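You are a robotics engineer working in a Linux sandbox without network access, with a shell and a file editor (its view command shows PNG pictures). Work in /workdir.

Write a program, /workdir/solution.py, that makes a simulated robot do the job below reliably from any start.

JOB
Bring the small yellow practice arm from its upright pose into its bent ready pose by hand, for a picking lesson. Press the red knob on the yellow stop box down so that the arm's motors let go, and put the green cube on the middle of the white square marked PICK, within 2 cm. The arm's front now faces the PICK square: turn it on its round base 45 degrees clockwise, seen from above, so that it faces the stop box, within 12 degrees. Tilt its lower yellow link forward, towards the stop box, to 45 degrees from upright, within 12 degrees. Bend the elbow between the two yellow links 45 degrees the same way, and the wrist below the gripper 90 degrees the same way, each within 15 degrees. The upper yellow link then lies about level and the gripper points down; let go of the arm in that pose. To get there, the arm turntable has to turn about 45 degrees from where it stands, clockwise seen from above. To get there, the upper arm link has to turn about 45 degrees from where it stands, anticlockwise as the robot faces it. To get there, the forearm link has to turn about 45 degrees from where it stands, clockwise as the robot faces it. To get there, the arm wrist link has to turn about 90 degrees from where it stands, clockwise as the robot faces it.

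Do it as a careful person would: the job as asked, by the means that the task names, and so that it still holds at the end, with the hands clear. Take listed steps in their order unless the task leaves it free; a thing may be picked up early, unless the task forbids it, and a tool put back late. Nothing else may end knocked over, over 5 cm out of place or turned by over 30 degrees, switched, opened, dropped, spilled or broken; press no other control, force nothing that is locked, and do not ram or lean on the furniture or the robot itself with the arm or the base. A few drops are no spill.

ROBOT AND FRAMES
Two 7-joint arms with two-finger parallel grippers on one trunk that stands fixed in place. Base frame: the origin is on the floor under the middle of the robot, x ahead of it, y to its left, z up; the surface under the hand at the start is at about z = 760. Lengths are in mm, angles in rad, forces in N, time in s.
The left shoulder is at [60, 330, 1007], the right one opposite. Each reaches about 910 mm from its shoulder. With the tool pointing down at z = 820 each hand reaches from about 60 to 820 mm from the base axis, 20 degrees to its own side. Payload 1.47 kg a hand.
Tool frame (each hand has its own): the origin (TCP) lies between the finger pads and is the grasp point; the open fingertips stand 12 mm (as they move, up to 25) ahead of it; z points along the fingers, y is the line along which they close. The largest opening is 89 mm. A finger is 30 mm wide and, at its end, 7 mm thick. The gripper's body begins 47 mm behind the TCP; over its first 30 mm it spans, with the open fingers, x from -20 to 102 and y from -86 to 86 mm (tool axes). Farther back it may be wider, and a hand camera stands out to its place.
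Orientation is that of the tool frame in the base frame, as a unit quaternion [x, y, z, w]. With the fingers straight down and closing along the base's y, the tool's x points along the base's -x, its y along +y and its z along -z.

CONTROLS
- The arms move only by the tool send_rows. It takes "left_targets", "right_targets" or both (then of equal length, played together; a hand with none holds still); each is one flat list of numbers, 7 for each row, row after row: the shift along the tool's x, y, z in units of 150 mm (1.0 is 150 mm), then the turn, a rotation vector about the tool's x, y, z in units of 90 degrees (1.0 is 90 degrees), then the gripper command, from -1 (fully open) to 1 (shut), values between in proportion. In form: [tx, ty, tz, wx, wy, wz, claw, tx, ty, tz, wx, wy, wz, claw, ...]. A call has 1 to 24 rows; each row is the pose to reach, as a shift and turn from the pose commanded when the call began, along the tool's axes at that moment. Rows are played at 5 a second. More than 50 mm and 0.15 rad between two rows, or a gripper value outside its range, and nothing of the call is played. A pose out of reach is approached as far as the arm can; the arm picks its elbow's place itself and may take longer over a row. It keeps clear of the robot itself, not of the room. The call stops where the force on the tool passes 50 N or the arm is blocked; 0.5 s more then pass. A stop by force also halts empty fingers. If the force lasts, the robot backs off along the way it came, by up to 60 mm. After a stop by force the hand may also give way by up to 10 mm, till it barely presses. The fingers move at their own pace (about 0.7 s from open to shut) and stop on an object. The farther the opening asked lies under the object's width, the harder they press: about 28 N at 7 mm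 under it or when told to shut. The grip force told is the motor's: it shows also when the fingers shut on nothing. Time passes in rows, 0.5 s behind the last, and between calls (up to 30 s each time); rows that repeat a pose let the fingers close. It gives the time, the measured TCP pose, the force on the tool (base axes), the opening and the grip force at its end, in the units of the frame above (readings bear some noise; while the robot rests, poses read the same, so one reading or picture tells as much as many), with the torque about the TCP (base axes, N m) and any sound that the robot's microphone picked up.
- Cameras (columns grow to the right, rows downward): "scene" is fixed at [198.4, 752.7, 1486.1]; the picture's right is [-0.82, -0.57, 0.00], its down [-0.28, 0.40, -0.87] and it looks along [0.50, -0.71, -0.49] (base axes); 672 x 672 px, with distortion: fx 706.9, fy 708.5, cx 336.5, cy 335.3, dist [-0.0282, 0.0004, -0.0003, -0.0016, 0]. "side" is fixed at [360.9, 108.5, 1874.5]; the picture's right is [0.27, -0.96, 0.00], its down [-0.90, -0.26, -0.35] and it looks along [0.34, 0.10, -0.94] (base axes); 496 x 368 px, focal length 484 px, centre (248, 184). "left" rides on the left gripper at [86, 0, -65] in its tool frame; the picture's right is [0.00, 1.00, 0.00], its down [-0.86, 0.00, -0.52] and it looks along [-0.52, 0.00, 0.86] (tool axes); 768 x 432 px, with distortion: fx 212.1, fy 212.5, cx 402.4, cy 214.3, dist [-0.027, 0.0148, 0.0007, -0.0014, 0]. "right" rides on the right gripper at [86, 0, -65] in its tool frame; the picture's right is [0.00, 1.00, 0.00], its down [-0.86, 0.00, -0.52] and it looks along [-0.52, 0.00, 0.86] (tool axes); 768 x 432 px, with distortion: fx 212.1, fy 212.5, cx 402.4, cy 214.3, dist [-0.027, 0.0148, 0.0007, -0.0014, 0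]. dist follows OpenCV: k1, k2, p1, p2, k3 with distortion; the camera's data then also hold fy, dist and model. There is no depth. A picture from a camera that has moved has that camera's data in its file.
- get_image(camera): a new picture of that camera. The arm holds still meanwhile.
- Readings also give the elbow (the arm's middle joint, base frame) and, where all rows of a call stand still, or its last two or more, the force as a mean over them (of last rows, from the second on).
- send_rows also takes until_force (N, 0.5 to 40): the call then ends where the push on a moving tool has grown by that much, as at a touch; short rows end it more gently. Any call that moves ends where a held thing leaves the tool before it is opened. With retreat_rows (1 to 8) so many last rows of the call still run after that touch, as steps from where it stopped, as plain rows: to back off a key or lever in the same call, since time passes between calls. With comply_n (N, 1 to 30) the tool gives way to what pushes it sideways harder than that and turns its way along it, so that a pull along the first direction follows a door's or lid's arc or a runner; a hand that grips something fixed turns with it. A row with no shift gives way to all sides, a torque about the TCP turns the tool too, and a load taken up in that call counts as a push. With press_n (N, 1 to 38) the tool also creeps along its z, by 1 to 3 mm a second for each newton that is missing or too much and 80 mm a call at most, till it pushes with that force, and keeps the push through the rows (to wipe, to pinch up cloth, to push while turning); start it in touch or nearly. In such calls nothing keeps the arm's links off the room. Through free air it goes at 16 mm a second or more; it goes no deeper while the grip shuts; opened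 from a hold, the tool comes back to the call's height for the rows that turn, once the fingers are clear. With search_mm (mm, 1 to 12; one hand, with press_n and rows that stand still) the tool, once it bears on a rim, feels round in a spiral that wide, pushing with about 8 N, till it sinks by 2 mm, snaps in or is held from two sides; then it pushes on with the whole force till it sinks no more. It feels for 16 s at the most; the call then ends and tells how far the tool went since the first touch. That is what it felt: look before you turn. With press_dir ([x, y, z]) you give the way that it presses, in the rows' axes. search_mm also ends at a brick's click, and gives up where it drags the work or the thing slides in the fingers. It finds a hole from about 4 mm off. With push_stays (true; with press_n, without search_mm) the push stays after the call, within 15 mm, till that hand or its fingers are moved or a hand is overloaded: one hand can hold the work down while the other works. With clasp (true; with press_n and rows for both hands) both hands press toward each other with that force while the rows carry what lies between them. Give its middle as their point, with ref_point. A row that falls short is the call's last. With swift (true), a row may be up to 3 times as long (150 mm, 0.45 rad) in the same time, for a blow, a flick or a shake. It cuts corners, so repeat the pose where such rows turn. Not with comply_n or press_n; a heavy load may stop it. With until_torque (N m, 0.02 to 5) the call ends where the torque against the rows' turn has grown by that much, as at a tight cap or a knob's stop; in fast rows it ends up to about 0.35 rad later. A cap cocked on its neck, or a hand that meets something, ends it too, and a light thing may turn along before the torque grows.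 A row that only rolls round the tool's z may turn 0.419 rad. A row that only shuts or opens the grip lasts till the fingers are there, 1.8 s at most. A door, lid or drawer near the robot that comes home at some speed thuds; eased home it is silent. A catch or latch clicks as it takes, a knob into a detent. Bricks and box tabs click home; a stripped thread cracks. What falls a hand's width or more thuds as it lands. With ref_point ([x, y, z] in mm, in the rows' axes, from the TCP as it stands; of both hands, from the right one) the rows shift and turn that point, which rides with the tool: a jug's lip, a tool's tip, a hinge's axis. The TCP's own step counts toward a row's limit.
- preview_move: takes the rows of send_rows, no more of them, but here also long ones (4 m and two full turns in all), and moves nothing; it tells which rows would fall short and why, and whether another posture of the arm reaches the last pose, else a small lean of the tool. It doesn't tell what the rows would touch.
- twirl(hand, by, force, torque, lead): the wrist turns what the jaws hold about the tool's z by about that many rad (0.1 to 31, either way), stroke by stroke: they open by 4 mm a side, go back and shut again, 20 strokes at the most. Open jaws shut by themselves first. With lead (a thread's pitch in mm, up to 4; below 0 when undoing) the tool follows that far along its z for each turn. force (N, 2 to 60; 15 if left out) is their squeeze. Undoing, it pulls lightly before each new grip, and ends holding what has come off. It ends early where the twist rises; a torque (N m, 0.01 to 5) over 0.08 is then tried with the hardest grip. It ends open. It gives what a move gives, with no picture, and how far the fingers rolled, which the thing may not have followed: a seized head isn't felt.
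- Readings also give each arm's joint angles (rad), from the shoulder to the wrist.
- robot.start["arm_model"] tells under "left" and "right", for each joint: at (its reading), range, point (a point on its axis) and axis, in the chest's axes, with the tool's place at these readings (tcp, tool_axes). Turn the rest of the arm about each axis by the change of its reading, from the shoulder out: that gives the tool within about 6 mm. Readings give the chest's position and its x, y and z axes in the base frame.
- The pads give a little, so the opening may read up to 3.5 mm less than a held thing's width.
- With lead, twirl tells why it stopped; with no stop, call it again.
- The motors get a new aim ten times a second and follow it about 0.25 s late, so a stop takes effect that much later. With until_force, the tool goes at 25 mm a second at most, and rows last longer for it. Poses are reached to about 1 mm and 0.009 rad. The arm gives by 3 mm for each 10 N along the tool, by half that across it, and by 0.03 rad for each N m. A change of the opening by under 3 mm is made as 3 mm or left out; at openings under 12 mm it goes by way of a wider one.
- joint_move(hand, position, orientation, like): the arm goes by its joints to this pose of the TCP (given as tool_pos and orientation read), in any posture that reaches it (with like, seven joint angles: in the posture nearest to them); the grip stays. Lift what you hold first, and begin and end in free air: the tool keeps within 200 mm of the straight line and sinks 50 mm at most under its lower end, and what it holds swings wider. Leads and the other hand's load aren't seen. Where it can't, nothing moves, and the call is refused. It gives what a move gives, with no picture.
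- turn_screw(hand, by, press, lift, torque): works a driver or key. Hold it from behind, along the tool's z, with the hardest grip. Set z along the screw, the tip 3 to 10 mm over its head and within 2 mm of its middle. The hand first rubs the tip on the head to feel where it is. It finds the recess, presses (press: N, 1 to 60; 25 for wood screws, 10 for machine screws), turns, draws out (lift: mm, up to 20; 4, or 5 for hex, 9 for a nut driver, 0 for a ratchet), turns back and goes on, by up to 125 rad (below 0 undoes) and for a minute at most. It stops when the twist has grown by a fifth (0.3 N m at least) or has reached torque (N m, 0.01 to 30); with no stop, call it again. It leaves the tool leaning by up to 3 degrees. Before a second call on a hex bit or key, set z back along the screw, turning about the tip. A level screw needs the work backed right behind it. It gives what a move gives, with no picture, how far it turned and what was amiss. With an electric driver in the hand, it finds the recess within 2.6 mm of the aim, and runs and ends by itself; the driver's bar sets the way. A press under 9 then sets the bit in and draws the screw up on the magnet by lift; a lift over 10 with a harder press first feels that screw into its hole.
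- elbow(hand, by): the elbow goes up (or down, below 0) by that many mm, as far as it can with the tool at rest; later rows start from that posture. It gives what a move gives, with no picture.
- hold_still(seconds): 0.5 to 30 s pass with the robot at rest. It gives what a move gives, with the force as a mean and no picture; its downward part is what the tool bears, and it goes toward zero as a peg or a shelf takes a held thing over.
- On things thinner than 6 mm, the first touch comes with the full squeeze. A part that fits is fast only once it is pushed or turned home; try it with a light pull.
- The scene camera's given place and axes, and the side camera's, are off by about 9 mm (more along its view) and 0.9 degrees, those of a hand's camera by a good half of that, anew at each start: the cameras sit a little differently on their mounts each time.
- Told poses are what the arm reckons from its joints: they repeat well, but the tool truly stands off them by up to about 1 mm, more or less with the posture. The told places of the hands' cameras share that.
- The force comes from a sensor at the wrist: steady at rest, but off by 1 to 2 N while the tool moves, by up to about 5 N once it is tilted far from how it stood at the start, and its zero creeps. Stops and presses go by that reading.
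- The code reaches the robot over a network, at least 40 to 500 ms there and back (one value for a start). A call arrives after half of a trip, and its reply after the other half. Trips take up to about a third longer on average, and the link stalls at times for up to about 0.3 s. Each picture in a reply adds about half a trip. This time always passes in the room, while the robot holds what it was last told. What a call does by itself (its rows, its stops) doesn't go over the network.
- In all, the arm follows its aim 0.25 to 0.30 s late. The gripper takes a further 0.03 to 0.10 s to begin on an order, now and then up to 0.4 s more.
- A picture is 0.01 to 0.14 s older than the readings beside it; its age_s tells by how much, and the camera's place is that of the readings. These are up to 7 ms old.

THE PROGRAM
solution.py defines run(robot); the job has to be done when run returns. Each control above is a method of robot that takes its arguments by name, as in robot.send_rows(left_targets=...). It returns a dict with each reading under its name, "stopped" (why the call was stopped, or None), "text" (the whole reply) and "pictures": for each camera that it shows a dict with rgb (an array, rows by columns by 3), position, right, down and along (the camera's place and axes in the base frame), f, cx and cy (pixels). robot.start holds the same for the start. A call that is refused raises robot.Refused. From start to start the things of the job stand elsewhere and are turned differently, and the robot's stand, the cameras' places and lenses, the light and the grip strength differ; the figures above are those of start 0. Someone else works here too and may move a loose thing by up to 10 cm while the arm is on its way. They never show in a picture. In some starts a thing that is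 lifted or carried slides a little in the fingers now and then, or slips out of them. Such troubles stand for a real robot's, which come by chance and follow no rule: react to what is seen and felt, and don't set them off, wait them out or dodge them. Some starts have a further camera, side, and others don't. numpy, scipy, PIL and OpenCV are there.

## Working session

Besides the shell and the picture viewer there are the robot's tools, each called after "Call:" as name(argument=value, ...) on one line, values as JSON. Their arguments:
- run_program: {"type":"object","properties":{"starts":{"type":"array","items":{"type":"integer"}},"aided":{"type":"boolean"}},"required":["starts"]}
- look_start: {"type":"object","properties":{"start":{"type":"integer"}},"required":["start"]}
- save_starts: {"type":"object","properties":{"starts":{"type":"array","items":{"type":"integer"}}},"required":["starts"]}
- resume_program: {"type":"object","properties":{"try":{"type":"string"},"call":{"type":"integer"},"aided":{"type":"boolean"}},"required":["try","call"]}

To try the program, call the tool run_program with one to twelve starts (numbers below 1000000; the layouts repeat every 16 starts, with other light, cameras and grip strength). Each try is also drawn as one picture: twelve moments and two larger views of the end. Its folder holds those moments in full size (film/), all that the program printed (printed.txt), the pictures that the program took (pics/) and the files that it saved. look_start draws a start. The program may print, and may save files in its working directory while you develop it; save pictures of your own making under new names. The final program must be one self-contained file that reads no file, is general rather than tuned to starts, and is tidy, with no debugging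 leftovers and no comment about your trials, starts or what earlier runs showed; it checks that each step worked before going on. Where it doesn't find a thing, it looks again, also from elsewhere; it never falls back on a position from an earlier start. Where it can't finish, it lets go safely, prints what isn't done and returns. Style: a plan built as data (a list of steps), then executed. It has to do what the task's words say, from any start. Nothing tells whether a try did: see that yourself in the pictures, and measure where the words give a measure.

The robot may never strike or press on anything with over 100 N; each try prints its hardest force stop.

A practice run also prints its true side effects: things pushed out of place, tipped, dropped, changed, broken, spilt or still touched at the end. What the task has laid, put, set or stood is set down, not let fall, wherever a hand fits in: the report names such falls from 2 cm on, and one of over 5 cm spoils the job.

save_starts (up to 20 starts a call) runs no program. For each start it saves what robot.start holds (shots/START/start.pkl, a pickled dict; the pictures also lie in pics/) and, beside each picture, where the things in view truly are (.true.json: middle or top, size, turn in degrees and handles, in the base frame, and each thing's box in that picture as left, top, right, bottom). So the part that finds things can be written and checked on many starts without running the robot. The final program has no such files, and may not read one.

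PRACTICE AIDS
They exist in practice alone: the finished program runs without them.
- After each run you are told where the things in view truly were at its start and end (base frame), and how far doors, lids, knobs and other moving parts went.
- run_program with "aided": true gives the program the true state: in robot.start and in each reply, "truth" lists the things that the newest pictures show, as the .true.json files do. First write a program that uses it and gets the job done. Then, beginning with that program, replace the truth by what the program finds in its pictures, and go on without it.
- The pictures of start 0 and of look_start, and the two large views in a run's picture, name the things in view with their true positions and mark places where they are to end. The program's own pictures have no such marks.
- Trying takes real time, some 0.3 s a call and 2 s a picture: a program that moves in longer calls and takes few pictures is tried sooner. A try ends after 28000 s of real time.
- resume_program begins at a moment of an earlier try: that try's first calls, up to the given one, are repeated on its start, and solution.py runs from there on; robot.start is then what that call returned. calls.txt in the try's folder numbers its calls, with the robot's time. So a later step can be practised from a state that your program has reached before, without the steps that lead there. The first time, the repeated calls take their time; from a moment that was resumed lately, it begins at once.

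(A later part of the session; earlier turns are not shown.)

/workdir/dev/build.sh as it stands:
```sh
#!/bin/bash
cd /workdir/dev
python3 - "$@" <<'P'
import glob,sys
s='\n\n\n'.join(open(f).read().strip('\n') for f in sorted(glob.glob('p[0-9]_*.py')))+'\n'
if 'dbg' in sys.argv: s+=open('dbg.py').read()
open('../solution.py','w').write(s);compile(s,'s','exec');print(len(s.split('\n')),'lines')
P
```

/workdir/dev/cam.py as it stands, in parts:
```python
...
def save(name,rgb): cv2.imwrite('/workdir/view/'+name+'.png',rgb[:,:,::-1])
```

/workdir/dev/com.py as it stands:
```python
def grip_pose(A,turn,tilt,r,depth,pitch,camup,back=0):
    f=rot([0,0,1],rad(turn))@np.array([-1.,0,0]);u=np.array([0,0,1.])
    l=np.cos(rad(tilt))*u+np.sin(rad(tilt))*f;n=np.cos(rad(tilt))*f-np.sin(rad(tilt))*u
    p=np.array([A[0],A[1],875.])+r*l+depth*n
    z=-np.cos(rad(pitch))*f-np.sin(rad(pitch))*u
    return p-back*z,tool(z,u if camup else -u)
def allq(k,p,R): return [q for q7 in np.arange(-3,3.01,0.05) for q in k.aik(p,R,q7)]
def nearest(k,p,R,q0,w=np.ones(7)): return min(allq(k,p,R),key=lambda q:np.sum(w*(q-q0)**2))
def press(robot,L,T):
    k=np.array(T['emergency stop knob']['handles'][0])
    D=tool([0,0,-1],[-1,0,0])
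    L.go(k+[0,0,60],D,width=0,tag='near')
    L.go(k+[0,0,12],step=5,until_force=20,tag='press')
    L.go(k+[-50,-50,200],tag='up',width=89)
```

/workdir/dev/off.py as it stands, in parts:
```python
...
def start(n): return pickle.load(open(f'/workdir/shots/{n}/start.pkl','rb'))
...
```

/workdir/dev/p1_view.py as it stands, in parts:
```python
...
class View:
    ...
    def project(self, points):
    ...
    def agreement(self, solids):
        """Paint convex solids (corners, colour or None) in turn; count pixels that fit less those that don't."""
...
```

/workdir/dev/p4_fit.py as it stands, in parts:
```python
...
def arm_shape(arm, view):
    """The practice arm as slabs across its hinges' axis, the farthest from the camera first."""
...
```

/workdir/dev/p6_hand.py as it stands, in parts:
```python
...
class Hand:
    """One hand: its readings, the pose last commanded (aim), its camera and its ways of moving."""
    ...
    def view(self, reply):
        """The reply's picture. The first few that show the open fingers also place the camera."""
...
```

View /workdir/runs/011_start4/film.png

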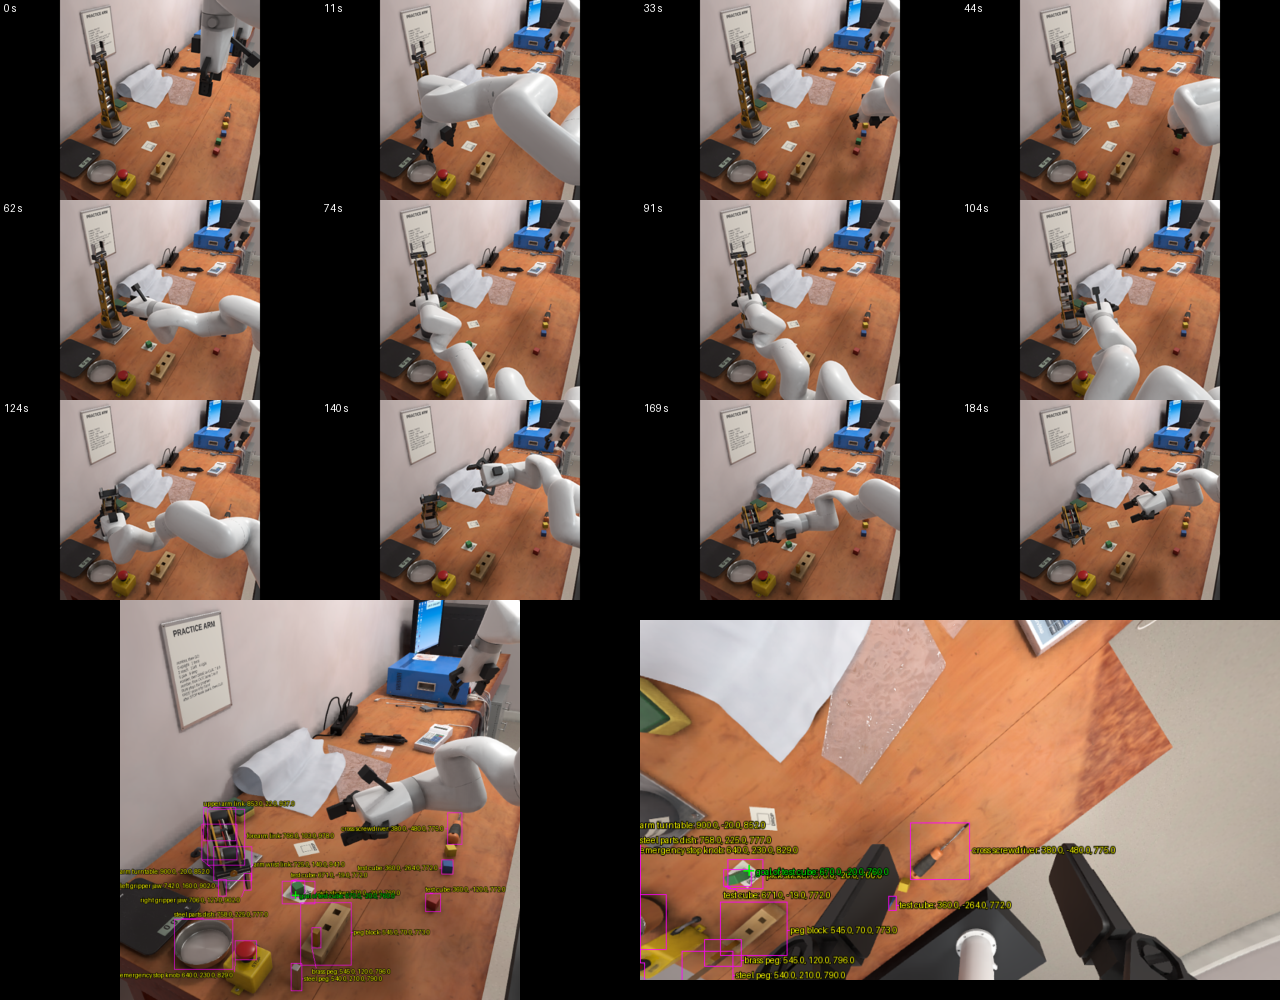

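```bash
cd /workdir/dev; cat > lg.py <<'E'
from off import *
class FakeRobot: pass
def load(run):
    """views of a run, with truth of arm"""
    d=pickle.load(open(f'/workdir/runs/{run}/log.pkl','rb'));r=FakeRobot();r.start=d['start']
    H={h:Hand(r,h) for h in('left','right')};out={}
    for e in d['log']:
        if e['cam'] not in H: continue
        h=H[e['cam']];h.opening=e.get('opening',88.9);v=h.view(e['reply']);v.rgb=e['reply']['pictures'][e['cam']]['rgb'];v.fits=e.get('fits',[]);v.n=e['n']
        v.T={t['name']:t for t in e['reply'].get('truth',[])};v.cam=e['cam'];out[e['n']]=v
    last={t['name']:t for t in d['start'].get('truth',[])}
    for n,v in out.items():
        last.update(v.T)
        if 'arm turntable' in last:
            c=last['arm turntable']['centre'];g=lambda k:last[k]['now'] if k in last else 0
            v.arm=np.array([c[0],c[1],180+g('arm turntable'),g('upper arm link'),g('forearm link'),g('arm wrist link')])
    return out,H,d
def draw(v,solids,col,img=None,k=2):
    img=cv2.resize(v.rgb,None,fx=k,fy=k,interpolation=cv2.INTER_CUBIC) if img is None else img
    for c,colour in solids:
        if colour is None: continue
        h=cv2.convexHull(np.int32(((v.project(c)+.5)*k-.5)*16));cv2.polylines(img,[h],True,col,1,cv2.LINE_AA,4)
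    return img
def crop(v,img,arm,k=2,W=500,H=760):
    P=np.vstack([c for c,_ in arm_shape(arm,v)]);uv=v.project(P);uv=uv[(uv>-500).all(1)];c=((np.clip(uv.min(0),0,[768,432])+np.clip(uv.max(0),0,[768,432]))/2*k).astype(int)
    big=cv2.copyMakeBorder(img,H,H,W,W,cv2.BORDER_CONSTANT)
    return big[c[1]+H-H//2:c[1]+H+H//2,c[0]+W-W//2:c[0]+W+W//2]
E
cat > t1.py <<'E'
from lg import *
V,H,d=load('011_start4');print(H['left'].mount)
print(np.round(d['start']['arm_model']['left']['axis'],2),np.round(d['start']['arm_model']['right']['axis'],2))
ims=[crop(V[n],draw(V[n],arm_shape(V[n].arm,V[n]),(0,255,255)),V[n].arm,W=380) for n in (34,36,47,49)]
save('a',np.hstack(ims))
ims=[crop(V[n],draw(V[n],arm_shape(V[n].arm,V[n]),(0,255,255)),V[n].arm,W=760,H=560) for n in (84,86,99,109)]
save('b',np.vstack([np.hstack(ims[:2]),np.hstack(ims[2:])]))
E
python3 t1.py; grep -n "until_force\|press" com.py e2.py e3.py | head -20
```

```text
[  7.27  -4.75 -11.71]
[[ 0.    0.   -1.  ]
 [ 0.61  0.79  0.  ]
 [ 0.16 -0.12 -0.98]
 [ 0.55  0.84 -0.02]
 [-0.79  0.51 -0.35]
 [ 0.54  0.84 -0.  ]
 [ 0.   -0.    1.  ]] [[ 0.    0.    1.  ]
 [-0.96  0.27  0.  ]
 [-0.11 -0.37  0.92]
 [-0.71  0.68  0.19]
 [ 0.69  0.61  0.39]
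 [-0.66  0.75 -0.  ]
 [ 0.   -0.   -1.  ]]
com.py:9:def press(robot,L,T):
com.py:13:    L.go(k+[0,0,12],step=5,until_force=20,tag='press')
e2.py:9:def press(robot,L,T):
e2.py:13:    L.go(k+[0,0,12],step=5,until_force=20,tag='press')
e2.py:18:    press(robot,L,T)
```

View /workdir/view/a.png

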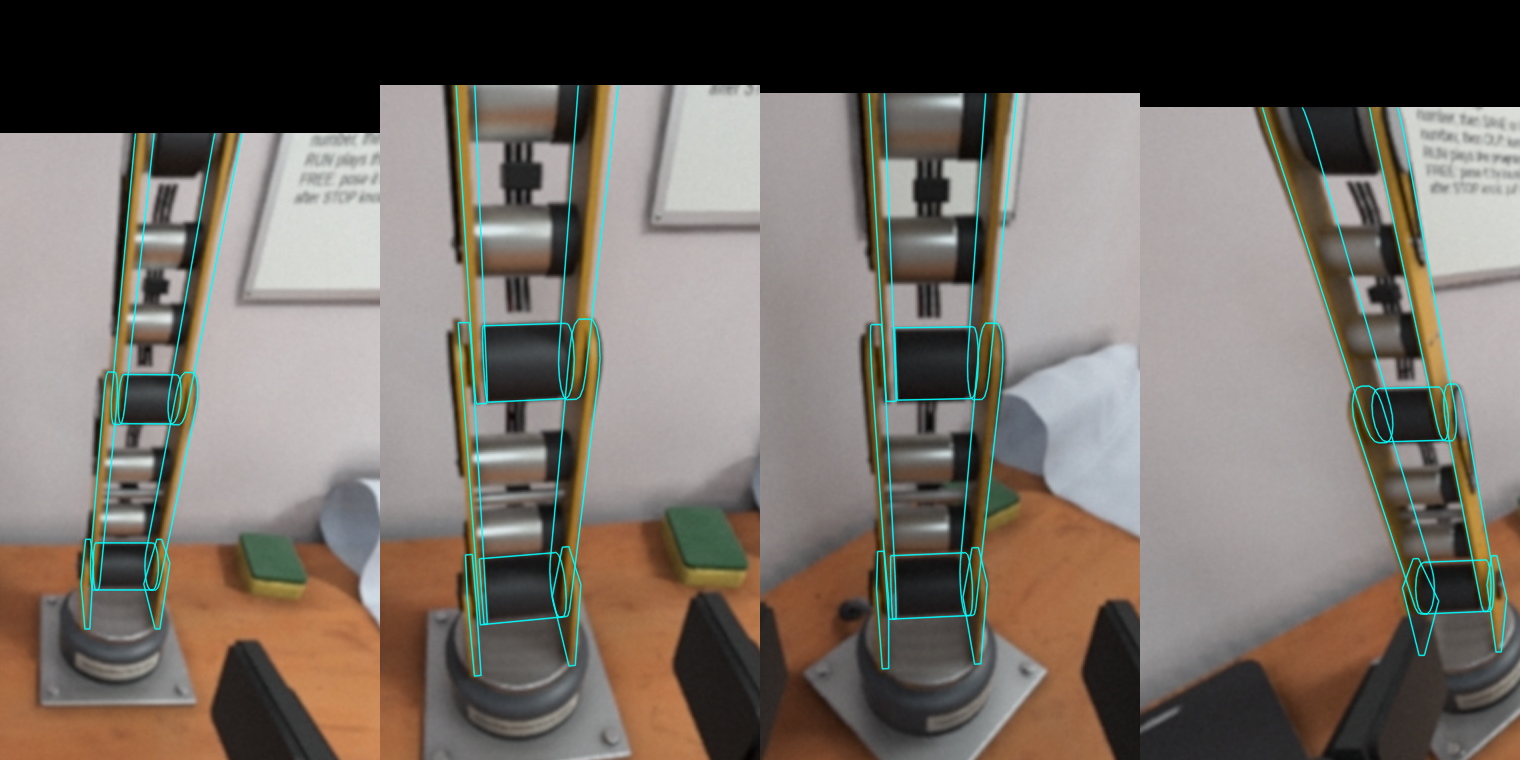

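View /workdir/view/b.png

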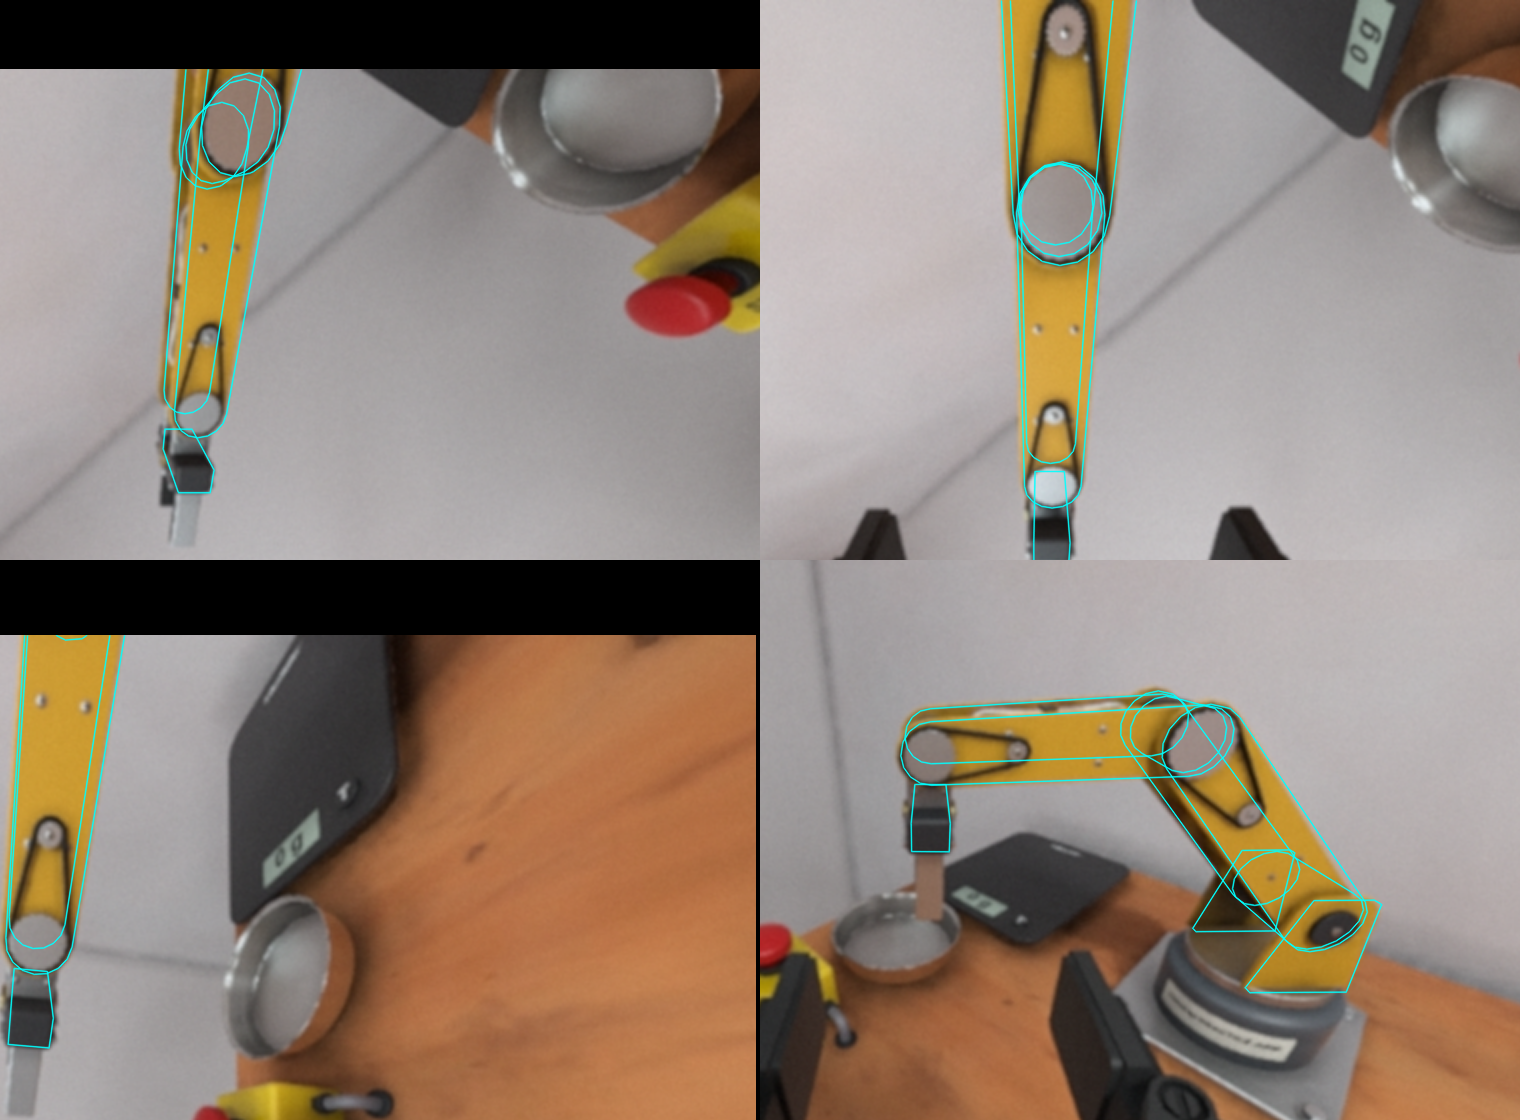

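```bash
cd /workdir/dev; cat > t1.py <<'E'
from lg import *
V,H,d=load('011_start4')
def m(v): return np.uint8(255*np.dstack([v.yellow,v.yellow*.8+v.dark*.2,v.dark]))
ims=[np.hstack([V[n].rgb,m(V[n])]) for n in (84,99,80)]
save('a',np.vstack(ims))
for n in (84,86,97,99,109,112):
    v=V[n];print(n,[round(v.agreement(arm_shape(v.arm+[0,0,0,0,0,w],v))-v.agreement(arm_shape(v.arm,v))) for w in range(-30,31,5)])
for n in (34,36,47,49,61,63,65,67,80):
    v=V[n];print(n,[round(v.agreement(arm_shape(v.arm+[1.5,1.5,w,0,0,0],v))-v.agreement(arm_shape(v.arm+[1.5,1.5,0,0,0,0],v))) for w in range(-12,13,3)])
E
python3 t1.py
```

```text
84 [-574, -489, -389, -278, -166, -67, 0, -89, -199, -317, -449, -588, -698]
86 [-790, -675, -530, -384, -234, -94, 0, -33, -156, -261, -397, -545, -696]
97 [-895, -756, -594, -426, -265, -116, 0, -32, -175, -316, -481, -643, -788]
99 [-1110, -947, -751, -545, -345, -135, 0, -98, -272, -453, -639, -837, -1024]
109 [-981, -806, -620, -429, -239, -68, 0, -125, -290, -471, -663, -869, -1045]
112 [-563, -449, -331, -214, -107, -16, 0, -42, -71, -96, -131, -172, -227]
34 [544, 704, 691, 422, 0, -492, -982, -1445, -1885]
36 [-1949, -941, -101, 256, 0, -590, -1358, -2201, -3039]
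47 [-2134, -1259, -645, -175, 0, -152, -456, -966, -1593]
49 [-1831, -1403, -929, -444, 0, 369, 574, 625, 508]
61 [-2052, -1354, -675, -215, 0, -49, -419, -791, -1349]
63 [-1791, -1328, -912, -455, 0, 294, 433, 422, 276]
65 [-2010, -1486, -959, -466, 0, 426, 798, 1137, 1336]
67 [-2574, -1922, -1351, -816, 0, 627, 1049, 1080, 197]
80 [-6552, -4962, -3526, -2141, 0, 1620, 25, -1796, -3435]
```

View /workdir/view/a.png

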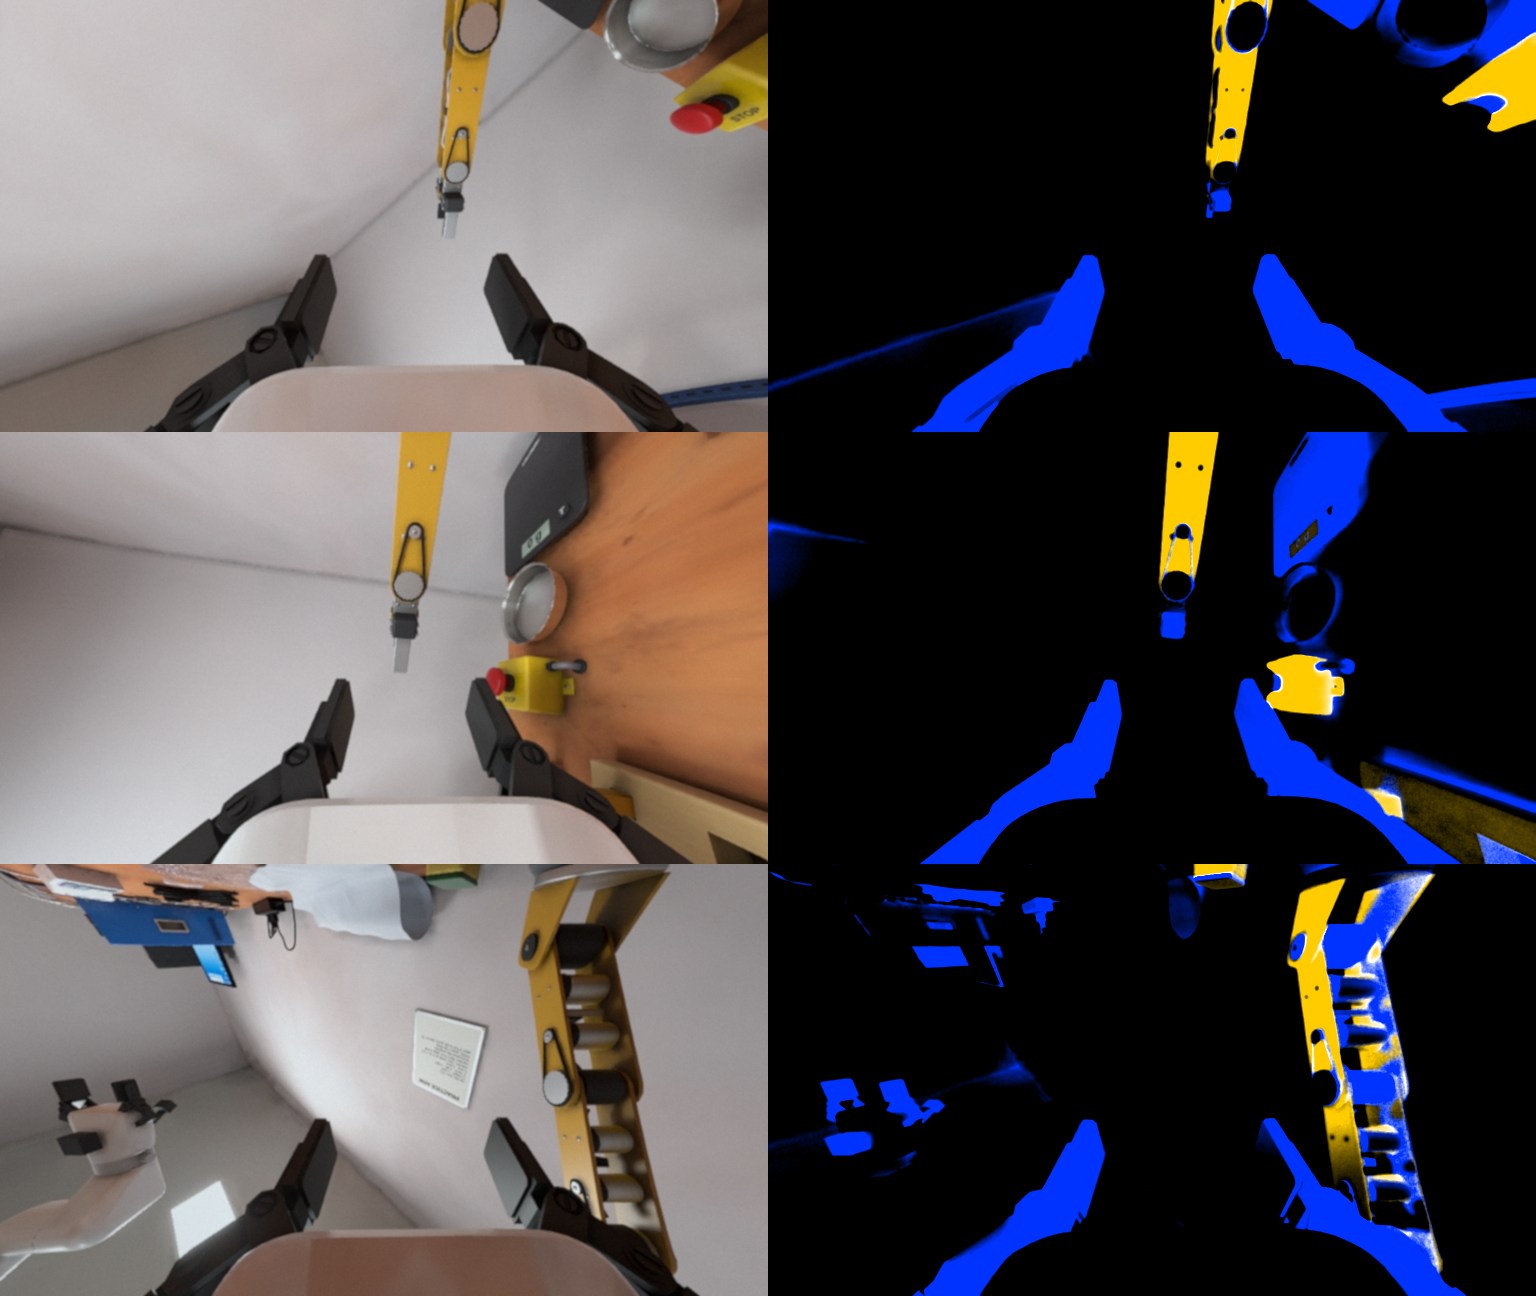

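```bash
cd /workdir/dev; cat > x1.py <<'E'


def run(robot):
    z0 = robot.start['left_tool_pos'][2]
    def rows(ds): return [x for d in ds for x in (0, 0, d / 150, 0, 0, 0, 1)]
    def show(r): print(r['time_s'], r['left_tool_pos'], r['left_wrist_force'], [l for l in r['text'].split('\n') if not l.startswith(('left', 'right', 'chest', 'time', 'truth'))], [t['now'] for t in r.get('truth', []) if 'knob' in t['name']])
    show(robot.send_rows(left_targets=rows(np.linspace(1, z0 - 874, 6))))
    for i in range(12):
        show(robot.send_rows(left_targets=rows([0.5, 1.0])))
E
./build.sh; cat x1.py >> ../solution.py
```

```text
885 lines
```

Call:
resume_program(try="011_start4", call=7, aided=true)

```text
start 4: the program ran to its end; ended at 30 s after 13 calls; force stops 0; side effects: stop knob is still touched; picture: runs/012_start4/film.png
truly, at the start (base frame, mm): emergency stop knob middle [640.0, 230.0, 836.0], slid to 0.0 (shut 0.0, open 7.0); test cube middle [368.0, -192.0, 772.0], turned -85.0 degrees; pick sticker top [670.0, -20.0, 760.0], turned -90.0 degrees; arm turntable middle [900.0, -20.0, 852.0], turned to 0.0 degrees (shut 0.0, open 90.0); upper arm link middle [900.0, -20.0, 964.0], turned to -0.0 degrees (shut 0.0, open 85.0); forearm link middle [900.0, -20.0, 1100.0], turned to -0.0 degrees (shut 0.0, open 120.0); arm wrist link middle [900.0, -20.0, 1190.0], turned to -0.0 degrees (shut 0.0, open 90.0)
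truly, at the end (base frame, mm): emergency stop knob middle [640.0, 230.0, 829.0], slid to 7.0 (shut 0.0, open 7.0); test cube middle [368.0, -192.0, 772.0], turned -85.0 degrees; pick sticker top [670.0, -20.0, 760.0], turned -90.0 degrees; arm turntable middle [900.0, -20.0, 852.0], turned to 0.0 degrees (shut 0.0, open 90.0); upper arm link middle [900.0, -20.0, 964.0], turned to -0.0 degrees (shut 0.0, open 85.0); forearm link middle [900.0, -20.0, 1100.0], turned to -0.0 degrees (shut 0.0, open 120.0); arm wrist link middle [900.0, -20.0, 1190.0], turned to -0.0 degrees (shut 0.0, open 90.0); steel peg middle [540.0, 210.0, 790.0], turned -90.0 degrees; steel parts dish middle [758.0, 225.0, 777.0], turned -90.0 degrees; brass peg middle [545.0, 120.0, 796.0], turned -90.0 degrees; peg block middle [545.0, 70.0, 773.0], turned -90.0 degrees; bench scale tare button middle [864.0, 160.0, 779.0], slid to -0.0 (shut 0.0, open 2.0); bench scale middle [950.0, 215.0, 769.0], turned -90.0 degrees; cross screwdriver middle [380.0, -480.0, 775.0], turned -86.0 degrees
truly, parts that move: emergency stop knob slides from 0 (shut) to 7 (open) mm: 0 at the start, 0 to 7 on the way, 7 at the end; arm turntable turns from 0 (shut) to 90 (open) degrees: 0 at the start, 0 to 0 on the way, 0 at the end; upper arm link turns from 0 (shut) to 85 (open) degrees: -0 at the start, -0 to -0 on the way, -0 at the end; forearm link turns from 0 (shut) to 120 (open) degrees: -0 at the start, -0 to -0 on the way, -0 at the end; arm wrist link turns from 0 (shut) to 90 (open) degrees: -0 at the start, -0 to -0 on the way, -0 at the end; bench scale tare button slides from 0 (shut) to 2 (open) mm: -0 at the start, -0 to -0 on the way, -0 at the end; left gripper jaw slides from 0 (shut)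 to 21 (open) mm: 0 at the start, 0 to 0 on the way, 0 at the end
17.6 [641.3, 231.4, 874.2] [-0.2, 0.2, 0.1] [] [0.0]
18.7 [641.7, 231.4, 874.0] [0.1, 0.1, 1.1] [] [0.1]
19.7 [641.7, 231.4, 874.0] [-0.6, 0.3, 2.4] [] [0.1]
20.7 [641.7, 231.4, 873.9] [-1.3, 0.4, 4.0] [] [0.2]
21.8 [641.7, 231.4, 873.8] [-2.2, 0.6, 5.6] [] [0.2]
22.8 [641.7, 231.4, 873.7] [-2.9, 0.8, 7.1] [] [0.3]
23.8 [641.5, 231.2, 873.7] [-3.8, 0.9, 8.6] [] [0.4]
24.9 [641.0, 231.3, 867.2] [-0.8, 0.3, 1.2] [] [7.0]
25.9 [641.3, 231.2, 867.2] [-0.6, 0.3, 1.9] [] [7.0]
26.9 [641.3, 231.2, 867.2] [-0.3, 0.2, 2.7] [] [7.0]
27.9 [641.3, 231.2, 867.2] [-1.2, 0.4, 4.5] [] [7.0]
29.0 [641.3, 231.2, 867.1] [-2.1, 0.6, 6.2] [] [7.0]
30.0 [641.3, 231.2, 867.1] [-2.9, 0.8, 7.6] [] [7.0]
```

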